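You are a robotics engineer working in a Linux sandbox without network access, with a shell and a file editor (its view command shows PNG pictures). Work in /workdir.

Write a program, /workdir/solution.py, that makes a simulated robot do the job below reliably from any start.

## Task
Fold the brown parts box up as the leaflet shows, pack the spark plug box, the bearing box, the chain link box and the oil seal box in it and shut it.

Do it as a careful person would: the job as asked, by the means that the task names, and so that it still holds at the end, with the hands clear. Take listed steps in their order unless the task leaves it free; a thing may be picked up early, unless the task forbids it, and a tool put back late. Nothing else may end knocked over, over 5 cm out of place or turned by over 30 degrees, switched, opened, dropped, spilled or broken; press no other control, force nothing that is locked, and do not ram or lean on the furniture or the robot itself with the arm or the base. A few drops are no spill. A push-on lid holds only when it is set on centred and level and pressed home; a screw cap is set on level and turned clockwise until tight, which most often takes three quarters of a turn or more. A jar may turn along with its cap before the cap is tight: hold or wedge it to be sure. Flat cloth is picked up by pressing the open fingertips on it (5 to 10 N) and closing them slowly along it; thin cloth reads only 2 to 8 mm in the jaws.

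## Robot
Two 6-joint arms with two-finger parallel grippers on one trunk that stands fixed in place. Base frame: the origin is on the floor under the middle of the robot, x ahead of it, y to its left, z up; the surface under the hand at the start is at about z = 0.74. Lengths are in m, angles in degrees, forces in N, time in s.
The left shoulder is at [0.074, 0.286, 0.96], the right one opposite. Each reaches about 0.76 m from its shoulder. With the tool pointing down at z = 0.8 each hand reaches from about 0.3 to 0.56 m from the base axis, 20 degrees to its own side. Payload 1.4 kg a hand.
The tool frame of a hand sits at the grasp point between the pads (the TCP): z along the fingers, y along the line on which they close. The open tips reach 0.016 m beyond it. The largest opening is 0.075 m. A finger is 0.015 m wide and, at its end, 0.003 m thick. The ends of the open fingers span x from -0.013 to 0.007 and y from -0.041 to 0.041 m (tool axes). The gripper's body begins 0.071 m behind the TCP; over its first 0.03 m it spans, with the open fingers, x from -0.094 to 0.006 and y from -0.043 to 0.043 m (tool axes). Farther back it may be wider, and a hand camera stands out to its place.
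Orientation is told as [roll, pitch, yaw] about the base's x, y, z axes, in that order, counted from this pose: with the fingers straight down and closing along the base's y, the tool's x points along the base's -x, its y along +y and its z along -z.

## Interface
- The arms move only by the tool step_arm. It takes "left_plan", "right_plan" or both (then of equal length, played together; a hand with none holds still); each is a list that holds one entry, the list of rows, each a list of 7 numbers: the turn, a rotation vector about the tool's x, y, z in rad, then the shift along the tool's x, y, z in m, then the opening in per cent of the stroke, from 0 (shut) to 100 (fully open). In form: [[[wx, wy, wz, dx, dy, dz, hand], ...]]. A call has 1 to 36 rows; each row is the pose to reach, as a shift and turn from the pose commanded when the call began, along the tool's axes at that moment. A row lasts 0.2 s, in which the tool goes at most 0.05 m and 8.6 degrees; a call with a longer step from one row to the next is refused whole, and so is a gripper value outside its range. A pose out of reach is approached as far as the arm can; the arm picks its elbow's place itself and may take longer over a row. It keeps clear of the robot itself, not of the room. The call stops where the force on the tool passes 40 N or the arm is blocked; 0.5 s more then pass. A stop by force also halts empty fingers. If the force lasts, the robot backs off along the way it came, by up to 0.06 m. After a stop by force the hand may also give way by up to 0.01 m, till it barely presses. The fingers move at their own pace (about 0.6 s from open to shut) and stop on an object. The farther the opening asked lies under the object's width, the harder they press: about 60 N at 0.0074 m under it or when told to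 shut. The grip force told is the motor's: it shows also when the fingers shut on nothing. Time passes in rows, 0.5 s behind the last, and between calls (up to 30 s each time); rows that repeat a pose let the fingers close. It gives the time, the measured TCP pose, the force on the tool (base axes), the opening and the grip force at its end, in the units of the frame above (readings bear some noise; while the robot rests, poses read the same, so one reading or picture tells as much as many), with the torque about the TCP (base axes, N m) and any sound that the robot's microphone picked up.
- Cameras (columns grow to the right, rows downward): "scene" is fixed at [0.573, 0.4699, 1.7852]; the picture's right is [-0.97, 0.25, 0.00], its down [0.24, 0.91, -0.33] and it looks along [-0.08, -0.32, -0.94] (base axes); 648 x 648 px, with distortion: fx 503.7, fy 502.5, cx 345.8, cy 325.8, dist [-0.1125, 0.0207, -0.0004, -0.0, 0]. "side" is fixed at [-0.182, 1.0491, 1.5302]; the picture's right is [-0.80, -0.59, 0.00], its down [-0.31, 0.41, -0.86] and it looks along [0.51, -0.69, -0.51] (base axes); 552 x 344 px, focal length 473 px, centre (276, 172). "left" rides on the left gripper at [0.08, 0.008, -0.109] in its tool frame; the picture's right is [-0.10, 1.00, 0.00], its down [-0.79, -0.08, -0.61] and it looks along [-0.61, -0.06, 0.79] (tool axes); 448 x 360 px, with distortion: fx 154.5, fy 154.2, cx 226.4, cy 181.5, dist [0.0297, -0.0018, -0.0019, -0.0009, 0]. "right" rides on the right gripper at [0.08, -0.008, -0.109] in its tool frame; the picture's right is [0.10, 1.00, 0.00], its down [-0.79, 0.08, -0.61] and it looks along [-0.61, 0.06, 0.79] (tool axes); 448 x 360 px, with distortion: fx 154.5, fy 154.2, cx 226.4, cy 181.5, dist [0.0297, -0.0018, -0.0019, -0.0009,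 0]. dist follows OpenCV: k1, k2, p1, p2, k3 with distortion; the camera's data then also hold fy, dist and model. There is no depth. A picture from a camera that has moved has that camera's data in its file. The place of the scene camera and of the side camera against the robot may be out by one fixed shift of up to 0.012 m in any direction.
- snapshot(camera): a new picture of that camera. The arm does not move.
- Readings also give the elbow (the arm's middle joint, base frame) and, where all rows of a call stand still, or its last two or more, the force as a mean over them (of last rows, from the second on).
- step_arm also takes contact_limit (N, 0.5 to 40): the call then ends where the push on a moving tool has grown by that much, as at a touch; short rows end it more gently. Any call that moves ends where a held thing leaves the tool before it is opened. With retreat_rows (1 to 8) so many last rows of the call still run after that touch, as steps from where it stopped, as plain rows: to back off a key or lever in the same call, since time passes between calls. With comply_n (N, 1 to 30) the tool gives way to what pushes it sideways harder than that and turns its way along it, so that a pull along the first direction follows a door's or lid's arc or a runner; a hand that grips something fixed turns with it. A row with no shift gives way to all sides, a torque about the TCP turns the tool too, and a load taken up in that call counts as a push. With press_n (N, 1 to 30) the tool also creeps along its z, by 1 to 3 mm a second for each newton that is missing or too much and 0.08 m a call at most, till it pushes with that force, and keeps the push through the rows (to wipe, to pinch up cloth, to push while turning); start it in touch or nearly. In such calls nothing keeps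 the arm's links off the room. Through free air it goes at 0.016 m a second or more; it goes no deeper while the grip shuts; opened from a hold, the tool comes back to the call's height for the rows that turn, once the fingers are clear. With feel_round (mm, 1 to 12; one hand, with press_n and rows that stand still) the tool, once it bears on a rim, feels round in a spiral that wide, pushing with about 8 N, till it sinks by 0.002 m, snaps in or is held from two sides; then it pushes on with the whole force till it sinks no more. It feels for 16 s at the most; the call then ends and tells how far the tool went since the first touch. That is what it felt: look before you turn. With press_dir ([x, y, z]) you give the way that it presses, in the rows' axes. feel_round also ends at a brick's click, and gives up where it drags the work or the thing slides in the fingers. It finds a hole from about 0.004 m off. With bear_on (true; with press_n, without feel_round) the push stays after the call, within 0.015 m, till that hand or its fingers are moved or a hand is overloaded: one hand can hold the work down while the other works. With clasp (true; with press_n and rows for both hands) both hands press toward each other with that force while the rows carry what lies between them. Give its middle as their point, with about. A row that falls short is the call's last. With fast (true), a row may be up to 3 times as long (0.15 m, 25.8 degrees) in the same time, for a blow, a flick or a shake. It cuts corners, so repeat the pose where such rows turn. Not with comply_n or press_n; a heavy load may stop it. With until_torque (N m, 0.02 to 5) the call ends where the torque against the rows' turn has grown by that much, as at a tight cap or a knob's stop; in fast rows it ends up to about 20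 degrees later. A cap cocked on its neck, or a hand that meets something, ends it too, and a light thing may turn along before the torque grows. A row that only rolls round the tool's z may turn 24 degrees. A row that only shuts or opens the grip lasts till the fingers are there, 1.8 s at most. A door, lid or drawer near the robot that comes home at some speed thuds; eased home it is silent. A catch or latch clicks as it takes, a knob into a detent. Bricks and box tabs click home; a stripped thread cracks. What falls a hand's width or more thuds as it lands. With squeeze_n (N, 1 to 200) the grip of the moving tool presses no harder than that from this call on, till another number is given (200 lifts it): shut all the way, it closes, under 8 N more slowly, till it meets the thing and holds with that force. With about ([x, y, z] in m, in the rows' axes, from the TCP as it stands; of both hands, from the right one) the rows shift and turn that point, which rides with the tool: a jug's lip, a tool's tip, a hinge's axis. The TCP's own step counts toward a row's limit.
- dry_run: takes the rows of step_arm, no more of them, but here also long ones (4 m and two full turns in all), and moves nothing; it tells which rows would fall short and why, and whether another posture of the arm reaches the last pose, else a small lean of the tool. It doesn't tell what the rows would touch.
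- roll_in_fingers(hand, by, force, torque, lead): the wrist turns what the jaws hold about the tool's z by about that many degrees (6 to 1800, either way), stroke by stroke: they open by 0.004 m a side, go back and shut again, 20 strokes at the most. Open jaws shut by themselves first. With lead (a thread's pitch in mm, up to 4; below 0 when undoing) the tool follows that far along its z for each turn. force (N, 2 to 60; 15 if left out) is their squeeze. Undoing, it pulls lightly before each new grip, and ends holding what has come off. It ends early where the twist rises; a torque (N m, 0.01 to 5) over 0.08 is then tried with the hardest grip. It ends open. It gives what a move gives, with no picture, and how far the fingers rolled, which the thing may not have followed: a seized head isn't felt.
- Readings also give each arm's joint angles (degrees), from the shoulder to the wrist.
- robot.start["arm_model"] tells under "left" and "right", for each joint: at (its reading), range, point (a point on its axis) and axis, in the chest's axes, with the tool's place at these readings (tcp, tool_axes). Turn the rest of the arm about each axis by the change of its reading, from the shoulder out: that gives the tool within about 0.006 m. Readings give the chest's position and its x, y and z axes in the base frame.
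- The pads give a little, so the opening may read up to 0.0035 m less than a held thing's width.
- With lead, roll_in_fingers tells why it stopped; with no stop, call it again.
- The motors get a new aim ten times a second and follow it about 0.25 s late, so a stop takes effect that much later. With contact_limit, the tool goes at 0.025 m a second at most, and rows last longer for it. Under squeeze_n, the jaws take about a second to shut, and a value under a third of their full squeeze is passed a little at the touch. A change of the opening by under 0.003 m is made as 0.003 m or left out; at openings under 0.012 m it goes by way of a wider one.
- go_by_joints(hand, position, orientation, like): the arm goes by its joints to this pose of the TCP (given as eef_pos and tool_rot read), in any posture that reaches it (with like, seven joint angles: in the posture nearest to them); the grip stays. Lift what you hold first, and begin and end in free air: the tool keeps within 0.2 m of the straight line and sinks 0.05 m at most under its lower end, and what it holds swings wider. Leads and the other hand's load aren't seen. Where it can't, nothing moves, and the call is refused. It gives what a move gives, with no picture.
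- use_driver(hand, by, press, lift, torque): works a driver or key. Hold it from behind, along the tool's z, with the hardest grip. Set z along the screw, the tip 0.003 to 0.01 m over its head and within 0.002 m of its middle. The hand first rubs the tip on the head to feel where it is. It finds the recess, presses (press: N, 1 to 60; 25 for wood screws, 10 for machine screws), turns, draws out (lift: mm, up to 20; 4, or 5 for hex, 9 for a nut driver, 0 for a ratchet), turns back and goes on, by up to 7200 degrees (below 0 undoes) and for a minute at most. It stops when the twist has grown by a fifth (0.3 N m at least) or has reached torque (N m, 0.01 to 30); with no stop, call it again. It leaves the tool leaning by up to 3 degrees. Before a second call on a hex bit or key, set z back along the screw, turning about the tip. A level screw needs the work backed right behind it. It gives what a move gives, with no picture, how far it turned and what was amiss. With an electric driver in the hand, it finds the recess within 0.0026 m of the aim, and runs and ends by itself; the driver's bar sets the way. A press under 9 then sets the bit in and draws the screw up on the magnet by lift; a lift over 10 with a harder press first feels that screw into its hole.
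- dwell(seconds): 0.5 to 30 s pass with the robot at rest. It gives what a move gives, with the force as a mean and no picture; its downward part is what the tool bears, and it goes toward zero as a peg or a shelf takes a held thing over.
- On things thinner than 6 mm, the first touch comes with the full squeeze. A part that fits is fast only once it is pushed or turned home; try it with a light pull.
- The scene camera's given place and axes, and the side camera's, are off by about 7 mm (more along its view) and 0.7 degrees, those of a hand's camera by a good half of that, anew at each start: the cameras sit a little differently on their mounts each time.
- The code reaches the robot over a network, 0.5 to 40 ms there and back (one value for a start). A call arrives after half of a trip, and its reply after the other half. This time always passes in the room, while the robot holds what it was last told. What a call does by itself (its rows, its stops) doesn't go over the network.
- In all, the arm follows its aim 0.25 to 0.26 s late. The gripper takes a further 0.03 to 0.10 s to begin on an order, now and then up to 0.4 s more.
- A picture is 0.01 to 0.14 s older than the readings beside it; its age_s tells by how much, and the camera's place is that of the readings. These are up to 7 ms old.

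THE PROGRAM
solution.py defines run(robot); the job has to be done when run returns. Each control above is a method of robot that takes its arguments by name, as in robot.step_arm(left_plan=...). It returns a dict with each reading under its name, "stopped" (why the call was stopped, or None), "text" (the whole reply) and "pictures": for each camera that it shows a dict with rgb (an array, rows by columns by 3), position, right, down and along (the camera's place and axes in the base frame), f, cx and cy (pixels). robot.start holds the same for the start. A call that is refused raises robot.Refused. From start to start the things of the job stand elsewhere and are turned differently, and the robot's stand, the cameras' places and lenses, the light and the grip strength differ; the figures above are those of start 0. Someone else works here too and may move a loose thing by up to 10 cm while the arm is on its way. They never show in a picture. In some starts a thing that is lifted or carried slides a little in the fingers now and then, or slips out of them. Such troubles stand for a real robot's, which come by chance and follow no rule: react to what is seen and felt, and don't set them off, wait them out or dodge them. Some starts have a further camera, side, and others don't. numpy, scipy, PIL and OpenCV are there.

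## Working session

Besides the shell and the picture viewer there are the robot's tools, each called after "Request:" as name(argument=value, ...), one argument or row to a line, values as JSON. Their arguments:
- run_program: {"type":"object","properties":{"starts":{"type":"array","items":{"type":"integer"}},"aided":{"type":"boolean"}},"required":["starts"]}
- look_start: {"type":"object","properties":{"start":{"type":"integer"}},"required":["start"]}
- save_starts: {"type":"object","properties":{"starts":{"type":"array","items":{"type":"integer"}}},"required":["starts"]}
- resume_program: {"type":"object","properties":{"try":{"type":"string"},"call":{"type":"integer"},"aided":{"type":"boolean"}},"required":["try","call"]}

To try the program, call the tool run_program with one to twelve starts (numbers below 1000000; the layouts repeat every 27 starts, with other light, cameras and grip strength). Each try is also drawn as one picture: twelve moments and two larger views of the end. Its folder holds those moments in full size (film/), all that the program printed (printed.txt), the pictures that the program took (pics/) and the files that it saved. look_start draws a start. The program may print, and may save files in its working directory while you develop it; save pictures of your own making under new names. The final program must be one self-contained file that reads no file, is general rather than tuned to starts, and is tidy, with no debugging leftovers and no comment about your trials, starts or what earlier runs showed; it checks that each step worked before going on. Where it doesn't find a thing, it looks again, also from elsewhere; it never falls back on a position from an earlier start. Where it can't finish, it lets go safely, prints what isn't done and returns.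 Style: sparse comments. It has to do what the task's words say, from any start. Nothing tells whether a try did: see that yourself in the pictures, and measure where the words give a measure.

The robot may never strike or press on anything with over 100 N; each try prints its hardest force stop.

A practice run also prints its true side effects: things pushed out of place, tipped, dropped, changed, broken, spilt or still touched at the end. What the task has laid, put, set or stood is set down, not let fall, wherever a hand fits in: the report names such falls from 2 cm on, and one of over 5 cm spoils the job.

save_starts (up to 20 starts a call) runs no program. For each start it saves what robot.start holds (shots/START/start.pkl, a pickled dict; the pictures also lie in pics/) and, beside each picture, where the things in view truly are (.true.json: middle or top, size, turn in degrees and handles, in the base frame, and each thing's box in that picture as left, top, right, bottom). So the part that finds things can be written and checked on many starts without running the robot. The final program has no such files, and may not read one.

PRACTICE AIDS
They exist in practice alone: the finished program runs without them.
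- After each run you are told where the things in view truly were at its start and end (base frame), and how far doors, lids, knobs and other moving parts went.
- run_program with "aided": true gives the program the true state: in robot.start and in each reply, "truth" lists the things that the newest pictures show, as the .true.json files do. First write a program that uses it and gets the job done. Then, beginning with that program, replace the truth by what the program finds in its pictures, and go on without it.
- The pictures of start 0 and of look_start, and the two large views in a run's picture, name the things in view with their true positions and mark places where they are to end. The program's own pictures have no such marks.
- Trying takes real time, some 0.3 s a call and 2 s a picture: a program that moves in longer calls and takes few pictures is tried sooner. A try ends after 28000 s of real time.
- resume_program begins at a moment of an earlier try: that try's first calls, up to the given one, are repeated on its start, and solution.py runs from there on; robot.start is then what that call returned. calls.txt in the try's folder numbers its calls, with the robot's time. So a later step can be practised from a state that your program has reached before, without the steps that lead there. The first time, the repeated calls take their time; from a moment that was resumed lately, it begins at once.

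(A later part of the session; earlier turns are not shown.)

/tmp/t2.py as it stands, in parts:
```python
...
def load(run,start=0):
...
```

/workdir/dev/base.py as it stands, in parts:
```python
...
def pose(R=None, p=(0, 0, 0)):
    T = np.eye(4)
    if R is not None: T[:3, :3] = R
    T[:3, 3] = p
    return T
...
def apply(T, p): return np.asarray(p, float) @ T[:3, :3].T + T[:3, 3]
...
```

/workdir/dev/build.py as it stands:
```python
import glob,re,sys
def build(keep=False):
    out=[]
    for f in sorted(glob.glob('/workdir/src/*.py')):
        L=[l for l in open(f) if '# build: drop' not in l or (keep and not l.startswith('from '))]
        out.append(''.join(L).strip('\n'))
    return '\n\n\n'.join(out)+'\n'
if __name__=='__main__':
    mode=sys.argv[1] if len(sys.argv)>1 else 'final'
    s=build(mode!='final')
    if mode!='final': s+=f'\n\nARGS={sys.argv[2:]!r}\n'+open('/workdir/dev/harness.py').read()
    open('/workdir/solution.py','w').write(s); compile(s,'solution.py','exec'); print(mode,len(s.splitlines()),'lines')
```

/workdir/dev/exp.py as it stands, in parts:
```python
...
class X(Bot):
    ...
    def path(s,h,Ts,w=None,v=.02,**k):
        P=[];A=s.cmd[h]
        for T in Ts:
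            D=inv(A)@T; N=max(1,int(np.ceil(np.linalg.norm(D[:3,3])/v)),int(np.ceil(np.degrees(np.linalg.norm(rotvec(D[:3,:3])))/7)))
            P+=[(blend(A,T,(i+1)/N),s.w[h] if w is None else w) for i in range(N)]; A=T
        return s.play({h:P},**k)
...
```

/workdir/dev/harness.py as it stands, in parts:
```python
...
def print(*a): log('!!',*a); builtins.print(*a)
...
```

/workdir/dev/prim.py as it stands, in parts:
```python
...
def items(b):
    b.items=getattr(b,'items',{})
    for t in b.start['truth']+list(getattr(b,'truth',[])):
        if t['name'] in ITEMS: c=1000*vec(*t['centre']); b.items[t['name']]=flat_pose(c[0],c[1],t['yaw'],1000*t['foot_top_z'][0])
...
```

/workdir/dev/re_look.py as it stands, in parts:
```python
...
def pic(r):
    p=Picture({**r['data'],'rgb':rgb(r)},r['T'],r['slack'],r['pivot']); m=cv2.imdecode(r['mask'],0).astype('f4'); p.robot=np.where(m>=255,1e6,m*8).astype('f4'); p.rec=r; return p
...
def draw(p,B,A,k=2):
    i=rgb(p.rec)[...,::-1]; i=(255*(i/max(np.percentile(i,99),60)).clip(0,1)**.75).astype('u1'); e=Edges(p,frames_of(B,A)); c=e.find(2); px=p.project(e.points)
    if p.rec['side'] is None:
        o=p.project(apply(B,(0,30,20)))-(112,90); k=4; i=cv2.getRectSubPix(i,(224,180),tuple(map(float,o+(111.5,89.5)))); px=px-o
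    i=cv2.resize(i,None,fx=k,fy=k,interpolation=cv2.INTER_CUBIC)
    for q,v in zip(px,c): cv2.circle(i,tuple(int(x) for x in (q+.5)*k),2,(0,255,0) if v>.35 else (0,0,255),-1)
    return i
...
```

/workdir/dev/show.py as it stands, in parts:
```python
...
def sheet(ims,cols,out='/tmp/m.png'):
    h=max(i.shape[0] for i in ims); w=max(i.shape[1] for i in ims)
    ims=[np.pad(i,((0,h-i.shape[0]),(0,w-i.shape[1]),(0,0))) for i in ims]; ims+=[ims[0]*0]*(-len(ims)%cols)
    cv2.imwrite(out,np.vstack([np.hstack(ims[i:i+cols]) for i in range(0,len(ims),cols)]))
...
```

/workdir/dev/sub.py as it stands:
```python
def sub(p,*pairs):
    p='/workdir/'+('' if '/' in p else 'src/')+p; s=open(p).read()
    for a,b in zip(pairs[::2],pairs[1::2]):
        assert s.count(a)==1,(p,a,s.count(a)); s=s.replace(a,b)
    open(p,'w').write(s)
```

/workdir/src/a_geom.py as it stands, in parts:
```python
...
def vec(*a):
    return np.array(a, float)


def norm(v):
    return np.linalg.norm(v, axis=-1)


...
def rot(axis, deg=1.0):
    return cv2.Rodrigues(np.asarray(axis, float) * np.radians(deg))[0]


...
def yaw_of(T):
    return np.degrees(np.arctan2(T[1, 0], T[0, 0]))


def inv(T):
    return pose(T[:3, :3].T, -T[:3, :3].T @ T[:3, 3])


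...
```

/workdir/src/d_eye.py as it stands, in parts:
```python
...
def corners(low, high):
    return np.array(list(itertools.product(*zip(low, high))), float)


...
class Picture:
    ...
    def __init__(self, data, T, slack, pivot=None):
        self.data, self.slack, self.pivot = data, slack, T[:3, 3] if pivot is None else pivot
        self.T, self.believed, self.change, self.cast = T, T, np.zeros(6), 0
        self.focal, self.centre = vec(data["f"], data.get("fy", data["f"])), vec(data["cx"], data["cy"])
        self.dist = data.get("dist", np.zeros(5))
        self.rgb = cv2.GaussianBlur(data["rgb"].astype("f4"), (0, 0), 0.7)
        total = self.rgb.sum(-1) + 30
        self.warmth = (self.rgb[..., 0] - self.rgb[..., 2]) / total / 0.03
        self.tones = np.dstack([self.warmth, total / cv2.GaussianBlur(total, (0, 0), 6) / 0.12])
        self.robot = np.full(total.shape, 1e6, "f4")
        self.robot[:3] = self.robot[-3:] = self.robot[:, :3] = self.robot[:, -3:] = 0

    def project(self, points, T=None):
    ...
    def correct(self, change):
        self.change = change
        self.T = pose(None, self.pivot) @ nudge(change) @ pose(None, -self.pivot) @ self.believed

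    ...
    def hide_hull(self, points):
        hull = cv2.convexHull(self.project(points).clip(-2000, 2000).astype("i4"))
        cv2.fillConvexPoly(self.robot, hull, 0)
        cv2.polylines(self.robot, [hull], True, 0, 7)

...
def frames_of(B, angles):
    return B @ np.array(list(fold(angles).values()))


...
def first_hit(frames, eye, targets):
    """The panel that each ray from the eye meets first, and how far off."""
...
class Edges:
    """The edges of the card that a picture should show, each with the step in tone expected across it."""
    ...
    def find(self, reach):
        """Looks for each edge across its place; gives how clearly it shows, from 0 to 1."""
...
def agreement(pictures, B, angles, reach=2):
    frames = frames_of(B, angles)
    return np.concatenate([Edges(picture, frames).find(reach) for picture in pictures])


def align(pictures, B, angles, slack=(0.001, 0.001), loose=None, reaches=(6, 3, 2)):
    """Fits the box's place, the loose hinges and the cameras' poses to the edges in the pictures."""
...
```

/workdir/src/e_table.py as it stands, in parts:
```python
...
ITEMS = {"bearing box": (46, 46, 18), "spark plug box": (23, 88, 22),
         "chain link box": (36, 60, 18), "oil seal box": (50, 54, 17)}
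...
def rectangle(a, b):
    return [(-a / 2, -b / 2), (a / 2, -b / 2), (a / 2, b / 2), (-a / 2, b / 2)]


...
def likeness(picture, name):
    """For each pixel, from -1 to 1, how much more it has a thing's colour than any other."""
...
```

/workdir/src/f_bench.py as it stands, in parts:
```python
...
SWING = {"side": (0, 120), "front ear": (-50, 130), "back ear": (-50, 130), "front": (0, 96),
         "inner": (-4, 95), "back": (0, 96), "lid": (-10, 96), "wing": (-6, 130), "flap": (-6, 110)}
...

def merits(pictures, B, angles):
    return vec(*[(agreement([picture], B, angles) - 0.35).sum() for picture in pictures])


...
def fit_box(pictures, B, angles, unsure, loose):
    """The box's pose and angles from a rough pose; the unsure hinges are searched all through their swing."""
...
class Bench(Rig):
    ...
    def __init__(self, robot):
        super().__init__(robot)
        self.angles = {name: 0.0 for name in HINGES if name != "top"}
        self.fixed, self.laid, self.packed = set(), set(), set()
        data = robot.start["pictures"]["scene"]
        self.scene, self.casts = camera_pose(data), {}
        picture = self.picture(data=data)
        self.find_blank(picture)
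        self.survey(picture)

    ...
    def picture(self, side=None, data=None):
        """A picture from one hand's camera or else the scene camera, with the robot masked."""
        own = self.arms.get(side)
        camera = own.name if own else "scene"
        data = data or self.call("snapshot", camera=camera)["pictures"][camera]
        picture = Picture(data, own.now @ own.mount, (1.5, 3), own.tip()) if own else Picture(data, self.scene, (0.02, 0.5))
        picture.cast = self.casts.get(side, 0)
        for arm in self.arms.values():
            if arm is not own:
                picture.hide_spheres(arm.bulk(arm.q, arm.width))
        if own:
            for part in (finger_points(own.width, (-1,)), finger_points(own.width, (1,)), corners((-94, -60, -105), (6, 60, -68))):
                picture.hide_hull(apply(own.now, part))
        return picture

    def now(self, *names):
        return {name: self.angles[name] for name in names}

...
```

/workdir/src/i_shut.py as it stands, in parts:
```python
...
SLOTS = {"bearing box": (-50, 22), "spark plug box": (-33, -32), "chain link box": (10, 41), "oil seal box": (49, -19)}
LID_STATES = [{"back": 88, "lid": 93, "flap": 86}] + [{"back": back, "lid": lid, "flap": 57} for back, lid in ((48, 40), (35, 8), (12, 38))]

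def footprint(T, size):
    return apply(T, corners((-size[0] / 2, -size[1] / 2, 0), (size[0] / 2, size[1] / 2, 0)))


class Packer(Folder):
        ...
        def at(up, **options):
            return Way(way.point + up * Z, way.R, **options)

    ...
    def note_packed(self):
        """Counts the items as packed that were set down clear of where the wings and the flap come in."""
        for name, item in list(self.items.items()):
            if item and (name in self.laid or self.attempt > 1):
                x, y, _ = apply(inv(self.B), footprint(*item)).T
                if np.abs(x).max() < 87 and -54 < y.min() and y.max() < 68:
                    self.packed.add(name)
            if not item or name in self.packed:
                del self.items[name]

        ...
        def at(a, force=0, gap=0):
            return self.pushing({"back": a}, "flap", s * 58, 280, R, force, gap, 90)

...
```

View /tmp/m.png

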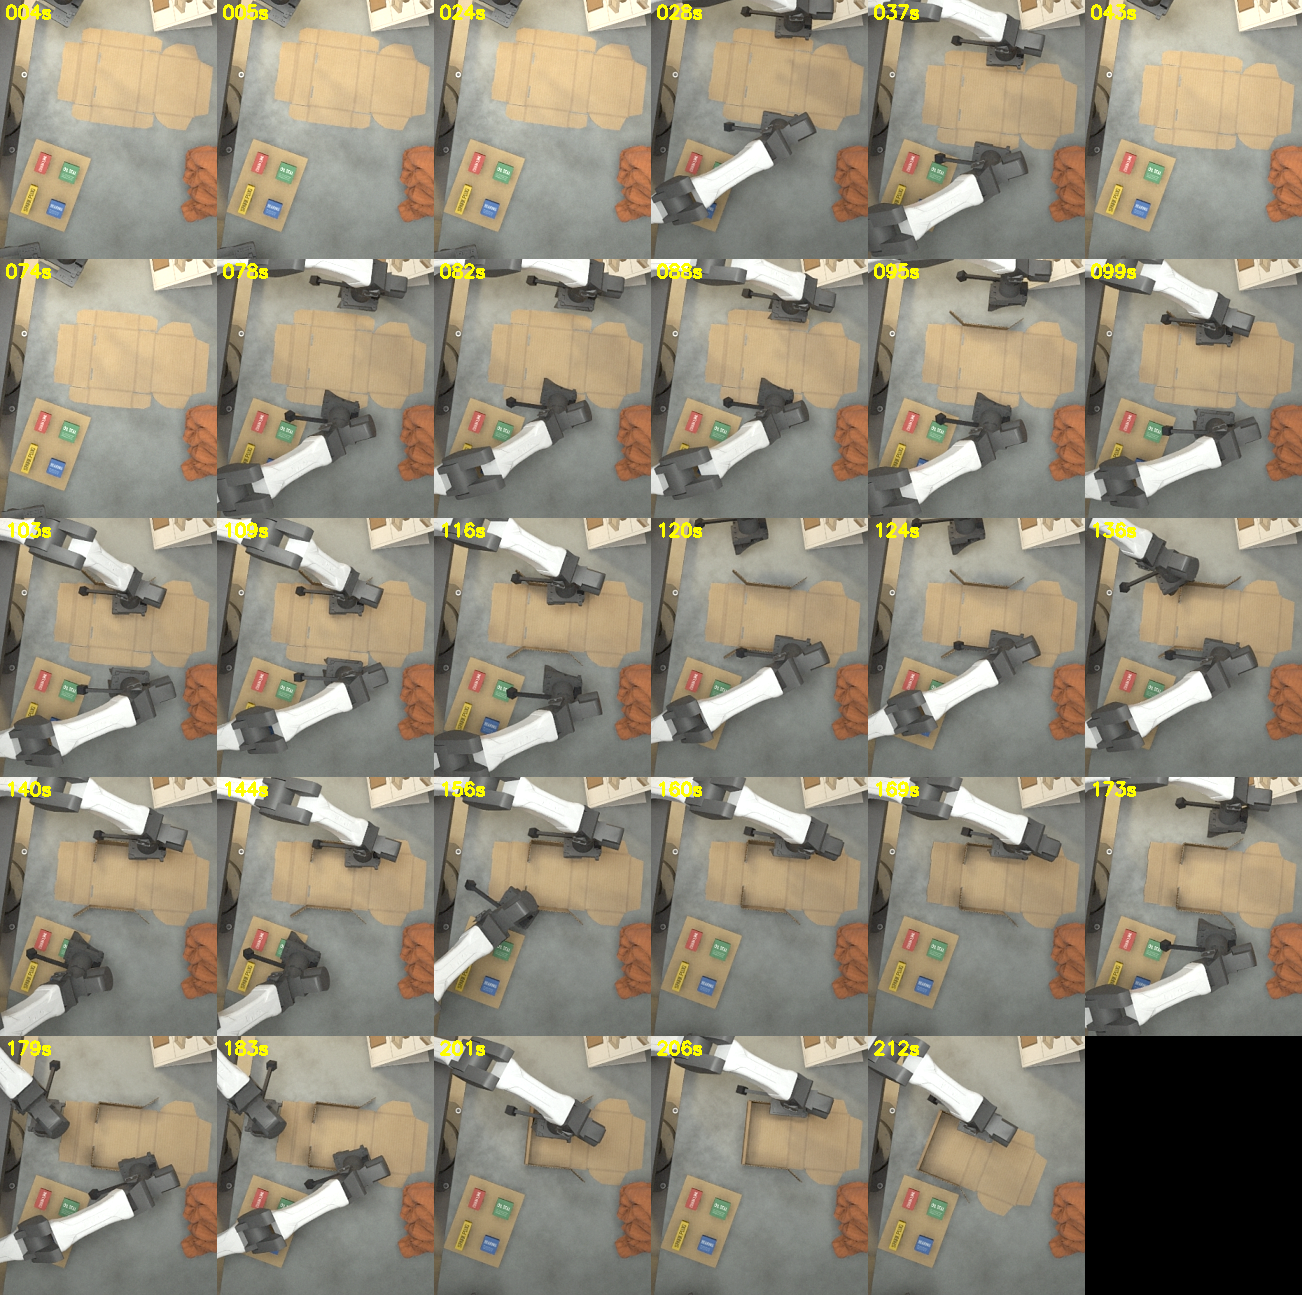

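```bash
cd /workdir && python dev/build.py dev once
```

```text
dev 1961 lines
```

Request:
run_program(
  starts=[60],
  aided=true,
)

```text
start 60: the program ran to its end; ended at 686 s after 437 calls; force stops 0; side effects: none; picture: runs/085_start60/film.png
truly, at the start (base frame, m): brown parts box middle [0.481, 0.172, 0.741], turned -90.0 degrees; spark plug box middle [0.259, -0.231, 0.76], turned -13.0 degrees; brown parts box inside top [0.482, 0.172, 0.743], turned -90.0 degrees; bearing box middle [0.342, -0.249, 0.758], turned -13.0 degrees; chain link box middle [0.285, -0.118, 0.758], turned -13.0 degrees; oil seal box middle [0.368, -0.136, 0.757], turned -13.0 degrees; order board middle [0.316, -0.184, 0.744], turned -13.0 degrees; brown parts box right front ear middle [0.383, 0.051, 0.741], turned to -0.0 degrees (shut 90.0, open 0.0); brown parts box inner wall middle [0.326, 0.173, 0.741], turned to -0.0 degrees (shut 90.0, open 0.0); brown parts box wall top middle [0.355, 0.173, 0.741], turned to -0.0 degrees (shut 90.0, open 0.0); brown parts box front wall middle [0.383, 0.173, 0.741], turned to -0.0 degrees (shut 90.0, open 0.0); brown parts box right side middle [0.48, 0.05, 0.741], turned to 0.0 degrees (shut 90.0, open 0.0); brown parts box left front ear middle [0.384, 0.295, 0.741], turned to -0.0 degrees (shut 90.0, open 0.0); brown parts box right back ear middle [0.577, 0.05, 0.741], turned to 0.0 degrees (shut 90.0, open 0.0); brown parts box left side middle [0.481, 0.294, 0.741], turned to 0.0 degrees (shut 90.0, open 0.0); brown parts box back wall middle [0.578, 0.172, 0.741], turned to -0.0 degrees (shut 90.0, open 0.0)
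truly, at the end (base frame, m): brown parts box middle [0.36, 0.064, 0.741], turned -76.0 degrees; spark plug box middle [0.323, 0.089, 0.754], turned 14.0 degrees; brown parts box inside top [0.362, 0.064, 0.743], turned -76.0 degrees; bearing box middle [0.368, 0.12, 0.752], turned 15.0 degrees; chain link box middle [0.402, 0.066, 0.752], turned 16.0 degrees; oil seal box middle [0.355, 0.011, 0.751], turned 15.0 degrees; order board middle [0.312, -0.188, 0.744], turned -13.0 degrees; brown parts box left lid wing middle [0.342, 0.152, 0.775], turned to 94.2 degrees (shut 90.0, open 0.0); brown parts box left side middle [0.337, 0.157, 0.767], turned to 90.2 degrees (shut 90.0, open 0.0); brown parts box left front ear middle [0.278, 0.112, 0.767], turned to 89.6 degrees (shut 90.0, open 0.0); brown parts box left back ear middle [0.41, 0.146, 0.767], turned to 89.5 degrees (shut 90.0, open 0.0); brown parts box wall top middle [0.294, 0.047, 0.793], turned to 85.3 degrees (shut 90.0, open 0.0); brown parts box lid middle [0.367, 0.065, 0.794], turned to 91.3 degrees (shut 90.0, open 0.0); brown parts box lid flap middle [0.302, 0.049, 0.774], turned to 88.3 degrees (shut 90.0, open 0.0); brown parts box inner wall middle [0.298, 0.048, 0.768], turned to 93.8 degrees (shut 90.0, open 0.0); brown parts box front wall middle [0.291, 0.046, 0.767], turned to 89.5 degrees (shut 90.0, open 0.0)
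truly, parts that move: brown parts box right front ear turns from 90 (shut) to 0 (open) degrees: -0 at the start, -77.2 to 157.2 on the way, 89.6 at the end; brown parts box inner wall turns from 90 (shut) to 0 (open) degrees: -0 at the start, -0 to 110.2 on the way, 93.8 at the end; brown parts box wall top turns from 90 (shut) to 0 (open) degrees: -0 at the start, -0 to 98.1 on the way, 85.3 at the end; brown parts box front wall turns from 90 (shut) to 0 (open) degrees: -0 at the start, -0 to 90.5 on the way, 89.5 at the end; brown parts box right side turns from 90 (shut) to 0 (open) degrees: 0 at the start, 0 to 160.7 on the way, 91.5 at the end; brown parts box left front ear turns from 90 (shut) to 0 (open) degrees: -0 at the start, -77.3 to 154 on the way, 89.6 at the end; brown parts box right back ear turns from 90 (shut) to 0 (open) degrees: 0 at the start, -77.2 to 158.2 on the way, 90.2 at the end; brown parts box left side turns from 90 (shut) to 0 (open) degrees: 0 at the start, 0 to 160.7 on the way, 90.2 at the end
shut the lid: the lid has sprung up
```

```bash
cd /workdir && tail -14 runs/085_start60/log.txt | cut -c1-250; cat dev/re_look.py; cat dev/r19.py | head -30
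```

```text
 388 crease box(286,61,-96) err(-3,-9,0.7) back=1/3 flap=55/56 Lbe=89/90 Lw=101/95 Rbe=89/90 Rw=94/94 m 92 40 [1 0 0]
388 t=607 cpu=75 SHUT THE LID
 392 stay box(286,62,-96) err(-4,-9,0.8) back=3/3 flap=55/56 Lbe=89/90 Lw=101/95 Rbe=89/90 Rw=94/94 m 116 22 [-4  0 -2]
 396 hoist box(282,60,-97) err(-3,-8,1.4) back=13/13 flap=54/56 Lbe=89/90 Lw=102/95 Rbe=89/90 Rw=94/94 m 114 12 [-5 -1 -2]
   place [352.  72. -72.] 0.7s
 399 stay box(281,61,-97) err(-4,-9,1.3) back=13/13 flap=55 Lbe=89/90 Lw=102/95 Rbe=89/90 Rw=95 m 94 66 [ 1 -2  2]
 405 shift box(349,72,-74) err(-9,-6,0.5) back=13/13 flap=55 Lbe=90/90 Lw=102/95 Rbe=90/90 Rw=96 m 99 76 [ 1 -1  1]
 407 bring_over box(349,72,-74) err(-8,-6,0.4) back=12/13 flap=55 Lbe=90/90 Lw=102/95 Rbe=90/90 Rw=96 m 101 71 [-4  0  2]
 411 stay box(349,70,-73) err(-7,-6,1.0) back=12 flap=55/56 Lbe=90/90 Lw=102/95 Rbe=90/90 Rw=97 m 117 14 [1 0 1]
 418 bring_over box(354,70,-75) err(-7,-5,0.7) back=90 lid=61/61 flap=56/56 Lbe=90 Lw=102/95 Rbe=90 Rw=97/94 m 43 19 24 [ 2 -2  2] [ 2 -1  5]
 423 bring_over box(353,70,-75) err(-8,-6,0.9) back=90/90 lid=56/54 flap=56/56 Lbe=90/90 Lw=102/95 Rbe=90/90 Rw=97/94 m 45 32 25 [3 0 1] [ 0 -2  1]
 437 inspect box(352,70,-75) err(-8,-7,1.2) back=85 lid=10/91 flap=63/88 Lbe=90/90 Lw=102/94 Rbe=90 Rw=97 m 103
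 437 inspect box(352,70,-75) err(-8,-7,1.2) back=85 lid=10 flap=63 Lbe=90 Lw=102 Rbe=90 Rw=97 m 103
!! shut the lid: the lid has sprung up
"""re_look.py RUN n : replays the look that ended at call n, and draws the edges"""
import sys; sys.path[:0]=['/workdir/dev','/workdir/src']
from show import *
from j_run import *
def pic(r):
    p=Picture({**r['data'],'rgb':rgb(r)},r['T'],r['slack'],r['pivot']); m=cv2.imdecode(r['mask'],0).astype('f4'); p.robot=np.where(m>=255,1e6,m*8).astype('f4'); p.rec=r; return p
def group(R,n):
    last=[r for r in R if r['n']==n][-1]; return [r for r in R if r.get('fitA') is not None and n-12<r['n']<=n and r['fitA']==last['fitA']]
def draw(p,B,A,k=2):
    i=rgb(p.rec)[...,::-1]; i=(255*(i/max(np.percentile(i,99),60)).clip(0,1)**.75).astype('u1'); e=Edges(p,frames_of(B,A)); c=e.find(2); px=p.project(e.points)
    if p.rec['side'] is None:
        o=p.project(apply(B,(0,30,20)))-(112,90); k=4; i=cv2.getRectSubPix(i,(224,180),tuple(map(float,o+(111.5,89.5)))); px=px-o
    i=cv2.resize(i,None,fx=k,fy=k,interpolation=cv2.INTER_CUBIC)
    for q,v in zip(px,c): cv2.circle(i,tuple(int(x) for x in (q+.5)*k),2,(0,255,0) if v>.35 else (0,0,255),-1)
    return i
if __name__=='__main__':
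    G=group(load(sys.argv[1]),int(sys.argv[2])); P=[pic(r) for r in G]; r=G[-1]
    b=Bench.__new__(Bench); b.B=r['B']; b.angles=dict(r['angles']); b.fixed=set()
    b.locate(P,r['expect']); print({k:round(v) for k,v in b.angles.items() if abs(v)>2},merits(P,b.B,b.angles))
    ims=[draw(p,b.B,b.angles) for p in P]
    for k in r['expect'] or ():
        print(k); a=range(*SWING[k if k in SWING else k[0]],5); print(vec(*a).astype(int)); print(np.array([merits(P,b.B,{**b.angles,k:x}) for x in a]).T.round().astype(int))
    A={**b.angles,**(r['expect'] or {})}; ims+=[draw(p,b.B,A) for p in P]; sheet(ims,len(P))
import sys,pickle
sys.path[:0]=['/workdir/src','/workdir/dev']
from j_run import *
np.set_printoptions(precision=1,suppress=True,linewidth=200)
def restore(ck):
    job=Job.__new__(Job); d=pickle.load(open(f'/workdir/runs/{ck}.pkl','rb')); job.__dict__.update(d); job.arms={}
    for j,a in d['arms'].items(): job.arms[j]=Arm.__new__(Arm); job.arms[j].__dict__.update(a)
    return job
if __name__=='__main__':
    j=restore('066_start19/ck_234'); arm=j.arms[RIGHT]
    q=j.arms[LEFT].solve(vec(240,350,950),AHEAD@hand(LEFT,0,0,20))[0]; j.arms[LEFT].q=q
    T,size=j.items.pop('bearing box'); R,lean=j.grasp_for(T,size); print(T[:3,3],lean)
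    g=Way(apply(T,72*Z),T[:3,:3]@R); arm.goal=arm.q=arm.solve(g.point,g.R)[0]; arm.opening=0
    slot=j.way((-55,22,80),hand(RIGHT,lean,0,90))
    path=j.route(RIGHT,slot); print(j.least)
    for a,b in zip(path,path[1:]):
        for t in np.linspace(0,1,8):
            q=a+t*(b-a); S=arm.bulk(q,45); tip=apply(arm.jacobian(q)[0],TIP)
            print(q,apply(inv(j.B),tip),round(j.room(S)),round(j.room(np.array([[*tip,28]]))))
```

```bash
cd /workdir && PYTHONPATH=dev python - <<'E'
from sub import sub
sub('d_eye.py','''        self.T, self.believed, self.change, self.cast = T, T, np.zeros(6), 0
''','''        self.T, self.believed, self.change, self.cast, self.contents = T, T, np.zeros(6), 0, []
''')
sub('f_bench.py','''def merits(pictures, B, angles):
    return vec(*[(agreement([picture], B, angles) - 0.35).sum() for picture in pictures])
''','''def belied(picture, B, angles):
    """How many of the packed things show where the card would cover them, or the other way round."""
    eye, count = picture.T[:3, 3], 0
    for top, like in picture.contents:
        points = apply(B, top)
        covered = first_hit(frames_of(B, angles), eye, points)[1] < norm(points - eye)
        count += (np.where(covered, 1, -1) * picture.at(like, picture.project(points)) > 0.25).all()
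    return count


def merits(pictures, B, angles):
    return vec(*[(agreement([picture], B, angles) - 0.35).sum() - 35 * belied(picture, B, angles) for picture in pictures])
''','''        self.fixed, self.laid, self.packed = set(), set(), set()
''','''        self.fixed, self.laid, self.packed = set(), set(), {}
''','''                picture.hide_hull(apply(own.now, part))
        return picture
''','''                picture.hide_hull(apply(own.now, part))
        else:
            picture.contents = [(top, cv2.dilate(likeness(picture, name), np.ones((5, 5)))) for name, top in self.packed.items()]
        return picture
''')
sub('i_shut.py','''def footprint(T, size):
    return apply(T, corners((-size[0] / 2, -size[1] / 2, 0), (size[0] / 2, size[1] / 2, 0)))
''','''def top_face(T, size, share=1):
    return apply(T, [(x, y, size[2]) for x, y in rectangle(*share * size[:2])])
''','''footprint(*item)).T''','''top_face(*item)).T''','''self.packed.add(name)''','''self.packed[name] = apply(inv(self.B), top_face(*item, 0.4))''')
E
cat > dev/re_fin.py <<'E'
import sys; sys.path[:0]=['/workdir/dev','/workdir/src']
from re_look import *
import glob
for run in sys.argv[1:]:
    R=load(run); d=pickle.load(open(sorted(glob.glob(f'/workdir/runs/{run}/ck_*.pkl'),key=lambda f:int(f.split('_')[-1][:-4]))[-1],'rb'))
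    packed={n:top_face(pose(rot(Z,90),(*SLOTS[n],3)),vec(*ITEMS[n]),.4) for n in SLOTS}
    for r in [r for r in R if r['side'] is None and 'shut' in r['step'] and r.get('fitA')][-3:]:
        p=pic(r); p.cast=d['casts'][None]; p.contents=[(top,cv2.dilate(likeness(p,n),np.ones((5,5)))) for n,top in packed.items()]
        A=r['fitA']; B=r['fitB']; a=range(-10,100,5)
        print(run,r['n'],'true',r['true']['back'],r['true']['lid'],'fit',round(A['back']),round(A['lid']))
        print(' ',*[f'{(agreement([p],B,{**A,"lid":x})-.35).sum():4.0f}' for x in a]); print(' ',*[f'{belied(p,B,{**A,"lid":x}):4}' for x in a])
E
python dev/re_fin.py 085_start60 083_start4 083_start8 083_start11 083_start12
```

```text
085_start60 416 true 13.0 61.3 fit 90 61
   -56  -51  -50  -18  -37  -21  -33  -19  -26  -26   -8   12   17   17   42   40   14   14   20    3   -8  -31
     2    2    1    1    1    1    0    0    0    0    0    0    0    0    0    0    0    0    0    0    0    0
085_start60 421 true 90.5 53.9 fit 90 56
   -58  -54  -53  -20  -36  -28  -33  -35  -29  -21    8    2   19   46   17   13    5    1   -3  -20  -26  -28
     3    3    2    2    2    2    1    0    0    0    0    0    0    0    0    0    0    0    0    0    0    0
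085_start60 437 true 90.5 91.3 fit 85 10
    20   31   48   52  102   68   68   63   84   83   79   93   76   79   68   37   42   38   31   49   73   84
     4    4    4    3    2    2    2    1    1    0    0    0    0    0    0    0    0    0    0    0    0    0
083_start4 398 true 3.8 61.5 fit 89 62
   -25  -15  -22  -18  -19  -18  -11  -16  -12  -11    7    7    5   18   25   16   18   16   16    5   -0   -4
     0    0    0    0    0    0    0    0    0    0    0    0    0    0    0    0    0    0    0    0    0    0
083_start4 403 true 90.5 58.0 fit 90 59
   -50  -31  -46  -38  -39  -29  -39  -33  -24  -14   -3   -7   -8   15   11   -1   -7   -7   -6  -18  -19  -25
     0    0    0    0    0    0    0    0    0    0    0    0    0    0    0    0    0    0    0    0    0    0
083_start4 419 true 90.5 93.9 fit 89 94
    41   71   45   35   41   41   49   40   53   52   38   37   28   29   43   62   56   62   69   75  102  154
     3    2    2    2    1    1    1    0    0    0    0    0    0    0    0    0    0    0    0    0    0    0
083_start8 499 true 11.5 62.6 fit 90 63
     1  -25  -27  -25  -21  -10  -13    1   17   21   21   26   35   34   36   33   33   33   40   22   13   15
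     1    1    1    0    0    0    0    0    0    0    0    0    0    0    0    0    0    0    0    0    0    0
083_start8 504 true 90.5 58.5 fit 90 60
   -12  -37  -41  -34  -34  -19  -28  -12    0   16   16   17   25   33   35   37   27   24   27   14   -1    1
     1    1    1    0    0    0    0    0    0    0    0    0    0    0    0    0    0    0    0    0    0    0
083_start8 520 true 90.5 58.5 fit 88 92
    34   85   48   62   51   64   51   85   67   54   56   45   48   45   76   77   84   87   97  100  169  158
     3    2    2    1    1    0    0    0    0    0    0    0    0    0    0    0    0    0    0    0    0    0
083_start11 480 true 90.5 61.1 fit 89 63
    -1   -8  -12   -3   -3    3   -4    8    8   13   25   20   41   51   49   48   43   41   35   19   20   20
     0    0    0    0    0    0    0    0    0    0    0    0    0    0    0    0    0    0    0    0    0    0
083_start11 485 true 90.5 58.2 fit 90 59
   -15  -30  -32  -29  -20  -17  -20  -10   -5   -2   10    9   24   39   42   32   24   18   15    1   -0    2
     0    0    0    0    0    0    0    0    0    0    0    0    0    0    0    0    0    0    0    0    0    0
083_start11 501 true 90.5 58.2 fit 87 92
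    62  101   56   64   63   70   61   72   78   76   70   60   51   56   81   88   85   84   89  102  186  176
     2    2    2    1    1    1    0    0    0    0    0    0    0    0    0    0    0    0    0    0    0    0
083_start12 450 true 12.7 60.2 fit 90 60
     5    5    8    8   15   16   35   26   29   33   25   33   45   51   54   40   18   -1   -1    9   13   15
     1    1    1    1    1    1    1    1    1    0    0    0    0    0    0    0    0    0    0    0    0    0
083_start12 455 true 90.5 54.5 fit 89 56
    17   17   16   19   24   25   45   33   42   50   36   49   65   66   59   34   39    7    5   17   24   39
     3    3    3    3    3    3    3    2    2    2    1    0    0    0    0    0    0    0    0    0    0    0
083_start12 471 true 90.5 54.5 fit 88 91
    12   11   16   19   38   40   80   64   66   59   76   80   66   66   86   76   93   89   85  111  145  115
     4    4    4    4    4    4    3    2    2    2    1    0    0    0    0    0    0    0    0    0    0    0
```

```bash
cd /workdir && cat > /tmp/t1.py <<'E'
import sys; sys.path[:0]=['/workdir/dev','/workdir/src']
from re_look import *
R=load('085_start60'); r=[r for r in R if r['n']==437][0]; p=pic(r)
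ims=[]
for g in LID_STATES[:1]+[dict(back=85,lid=10,flap=63),dict(back=85,lid=45,flap=63)]:
    A={**r['angles'],**g}; p.correct(np.zeros(6))
    B,_=align([p],r['B'],A,(2,5),reaches=(5,3,2)); print(B[:2,3],yaw_of(B),merits([p],B,A),len(agreement([p],B,A)))
    ims.append(draw(p,B,A)[100:620,180:620])
    loose=[n for n,a in A.items() if a and n in('back','lid','flap') or n[0] in('wing','back ear')]
    m,B,A=fit_box([p],r['B'],A,list(g),loose); print(' ->',m,{k:round(A[k]) for k in g})
sheet(ims,3)
E
python /tmp/t1.py
```

```text
[351.4  72.8] -74.86851493842475 [75.9] 368
 -> 87.0048495470254 {'back': 85, 'lid': 95, 'flap': 86}
[351.8  69.9] -74.75856564454357 [101.9] 380
 -> 97.26579131057329 {'back': 85, 'lid': 10, 'flap': 64}
[351.9  69.1] -74.76274282401401 [91.6] 410
 -> 100.69986363821806 {'back': 85, 'lid': 10, 'flap': 61}
```

View /tmp/m.png

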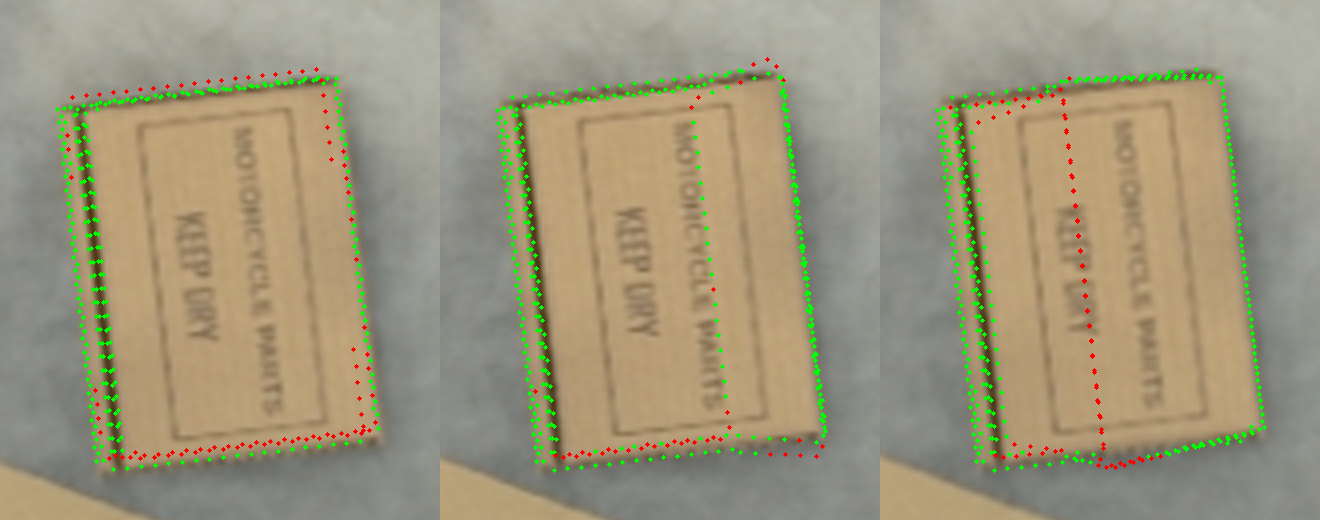

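```bash
cd /workdir && cat > dev/margin.py <<'E'
import sys; sys.path[:0]=['/workdir/dev','/workdir/src']
from re_look import *
import collections
out=collections.defaultdict(list)
def both(P,B,A):
    f=frames_of(B,A); t=np.zeros(4)
    for p in P:
        e=Edges(p,f); c=e.find(2)
        if not len(c): continue
        px=p.project(e.points); d=norm(px[:,None]-px)
        sp=(7*p.focal[0]/norm(e.points-p.T[:3,3]))[:,None]
        w=1/(1-d/sp).clip(0).sum(1)
        t+=[(c-.35).sum(),(w*(c-.35)).sum(),(np.sqrt(w)*(c-.35)).sum(),(w*(c-np.where(e.free,.35,.42))).sum()]
    return t
for run in sys.argv[1:]:
    R=load(run)
    for i,r in enumerate(R):
        if not r.get('expect') or (i+1<len(R) and R[i+1].get('fitA') is r['fitA']): continue
        G=[g for g in R if g.get('fitA') is r['fitA']]; P=[pic(g) for g in G]
        for p,g in zip(P,G): p.T=g['fitT']
        A=dict(r['fitA']); B=r['fitB']
        if run.startswith('085') and r['n']==437: A.update(back=86,lid=94,flap=86)
        for k in r['expect']:
            a=[x for x in range(*SWING[k if k in SWING else k[0]],5) if abs(x-A[k])>14]
            m=both(P,B,A)-np.max([both(P,B,{**A,k:x}) for x in a],0)
            out[r['step'].replace('left ','').replace('right ',''),k if k in SWING else k[0],round(r['expect'][k]/20)*20].append(m)
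for k,v in out.items():
    v=np.array(v); print(k,len(v),'min',v.min(0),'mean',v.mean(0),'z',v.mean(0)/(v.std(0)+1e-9))
E
OMP_NUM_THREADS=1 python dev/margin.py 085_start60 083_start4 083_start8 083_start11 083_start12 083_start13 083_start14 083_start15 083_start16
```

```text
('fold the side', 'side', 20) 38 min [-2.3 -2.3 -2.3 -2.3] mean [9.6 7.7 8.7 8.3] z [1.2 1.2 1.2 1.2]
('fold the side', 'side', 80) 38 min [0. 0. 0. 0.] mean [18.4 16.7 17.5 16.5] z [2.1 2.5 2.4 2.4]
('fold the side', 'front ear', -40) 38 min [-0. -0. -0.  0.] mean [5.8 5.4 5.6 5.5] z [2.2 2.7 2.5 2.6]
('fold the side', 'back ear', -40) 38 min [0. 0. 0. 0.] mean [3.4 2.7 3.  2.9] z [0.8 0.9 0.8 0.9]
('fold the front ear', 'front ear', 80) 36 min [-0.9 -0.9 -0.9 -0.6] mean [4.7 4.  4.3 3.8] z [1.5 1.4 1.5 1.4]
('lock the front wall', 'front', 20) 18 min [-4.6 -4.3 -4.2 -5.7] mean [5.7 5.2 5.7 4.6] z [0.8 0.8 0.8 0.7]
('fold the back ear', 'back ear', 80) 36 min [-1.  -1.2 -1.1 -1.6] mean [5.7 4.1 4.8 3.6] z [1.5 1.5 1.5 1.4]
('raise the back wall', 'back', 20) 24 min [1.1 4.5 4.1 5.1] mean [19.9 19.9 20.1 20.3] z [1.7 1.9 1.9 2. ]
('raise the back wall', 'back', 80) 18 min [16.7 14.9 17.2 16. ] mean [47.8 31.8 38.4 32.3] z [2.1 3.4 2.7 3.4]
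('raise the back wall', 'lid', 0) 36 min [ 6.7 -0.6  2.1 -3.9] mean [29.  20.8 24.4 20.9] z [2.9 2.3 2.7 2.2]
('raise the back wall', 'back', 40) 18 min [-4.  -3.7 -3.8 -3.7] mean [18.6 16.5 17.5 16.1] z [1.4 1.4 1.4 1.4]
("fold the lid's flap", 'flap', 60) 20 min [-7.8 -4.6 -5.7 -4.6] mean [6.4 5.7 6.2 5.5] z [0.9 1.  1.  1. ]
("fold the lid's flap", 'back', 0) 20 min [-11.1  -2.7  -5.   -2.9] mean [15.1 12.5 13.9 12. ] z [1.  1.1 1.1 1. ]
('fold the wing', 'back', 20) 34 min [-3.1 -4.4 -4.2 -5.5] mean [33.1 23.7 27.8 22.8] z [1.3 1.3 1.3 1.2]
('fold the wing', 'wing', 100) 36 min [-3.8  0.1 -1.4  0.4] mean [8.  7.6 8.  7.4] z [2.4 3.1 3.  3. ]
('fold the wing', 'back', 0) 36 min [21.8 16.  18.9 15.8] mean [41.  29.3 34.3 27.4] z [4.4 4.9 4.7 5. ]
('shut the lid', 'back', 20) 18 min [10.6  9.3  9.7  7.1] mean [46.8 33.  39.  31.4] z [1.5 1.7 1.6 1.6]
('shut the lid', 'back', 80) 79 min [-24.   -9.1 -14.7  -9.4] mean [59.4 29.1 41.1 30.4] z [1.4 1.6 1.5 1.6]
('shut the lid', 'lid', 60) 54 min [-14.7 -10.7 -12.  -14.1] mean [13.5  9.3 11.2  8.6] z [0.8 1.  1.  0.8]
('shut the lid', 'lid', 0) 1 min [-8.1 -1.4 -2.4 -1.2] mean [-8.1 -1.4 -2.4 -1.2] z [-8.1e+09 -1.4e+09 -2.4e+09 -1.2e+09]
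('shut the lid', 'flap', 60) 13 min [-8.  -3.5 -3.8 -3.7] mean [ 3.5 -0.4  0.9 -0.4] z [ 0.7 -0.2  0.3 -0.2]
('shut the lid', 'lid', 100) 21 min [52.4 17.4 31.2 16.5] mean [66.3 30.4 44.4 30.4] z [6.  5.7 6.9 5.6]
("fold the lid's flap", 'back', 20) 2 min [-5.2 -1.4 -3.  -1.4] mean [13.1 13.7 13.5 14. ] z [0.7 0.9 0.8 0.9]
('shut the lid', 'flap', 80) 12 min [-12.   -6.2  -8.6  -6.2] mean [ 0.9 -0.7 -0.3 -0.7] z [ 0.1 -0.3 -0.1 -0.3]
('shut the lid', 'lid', 80) 3 min [57.9 24.3 40.1 24.1] mean [64.1 28.1 42.  27.5] z [ 8.3  9.3 30.2 10. ]
```

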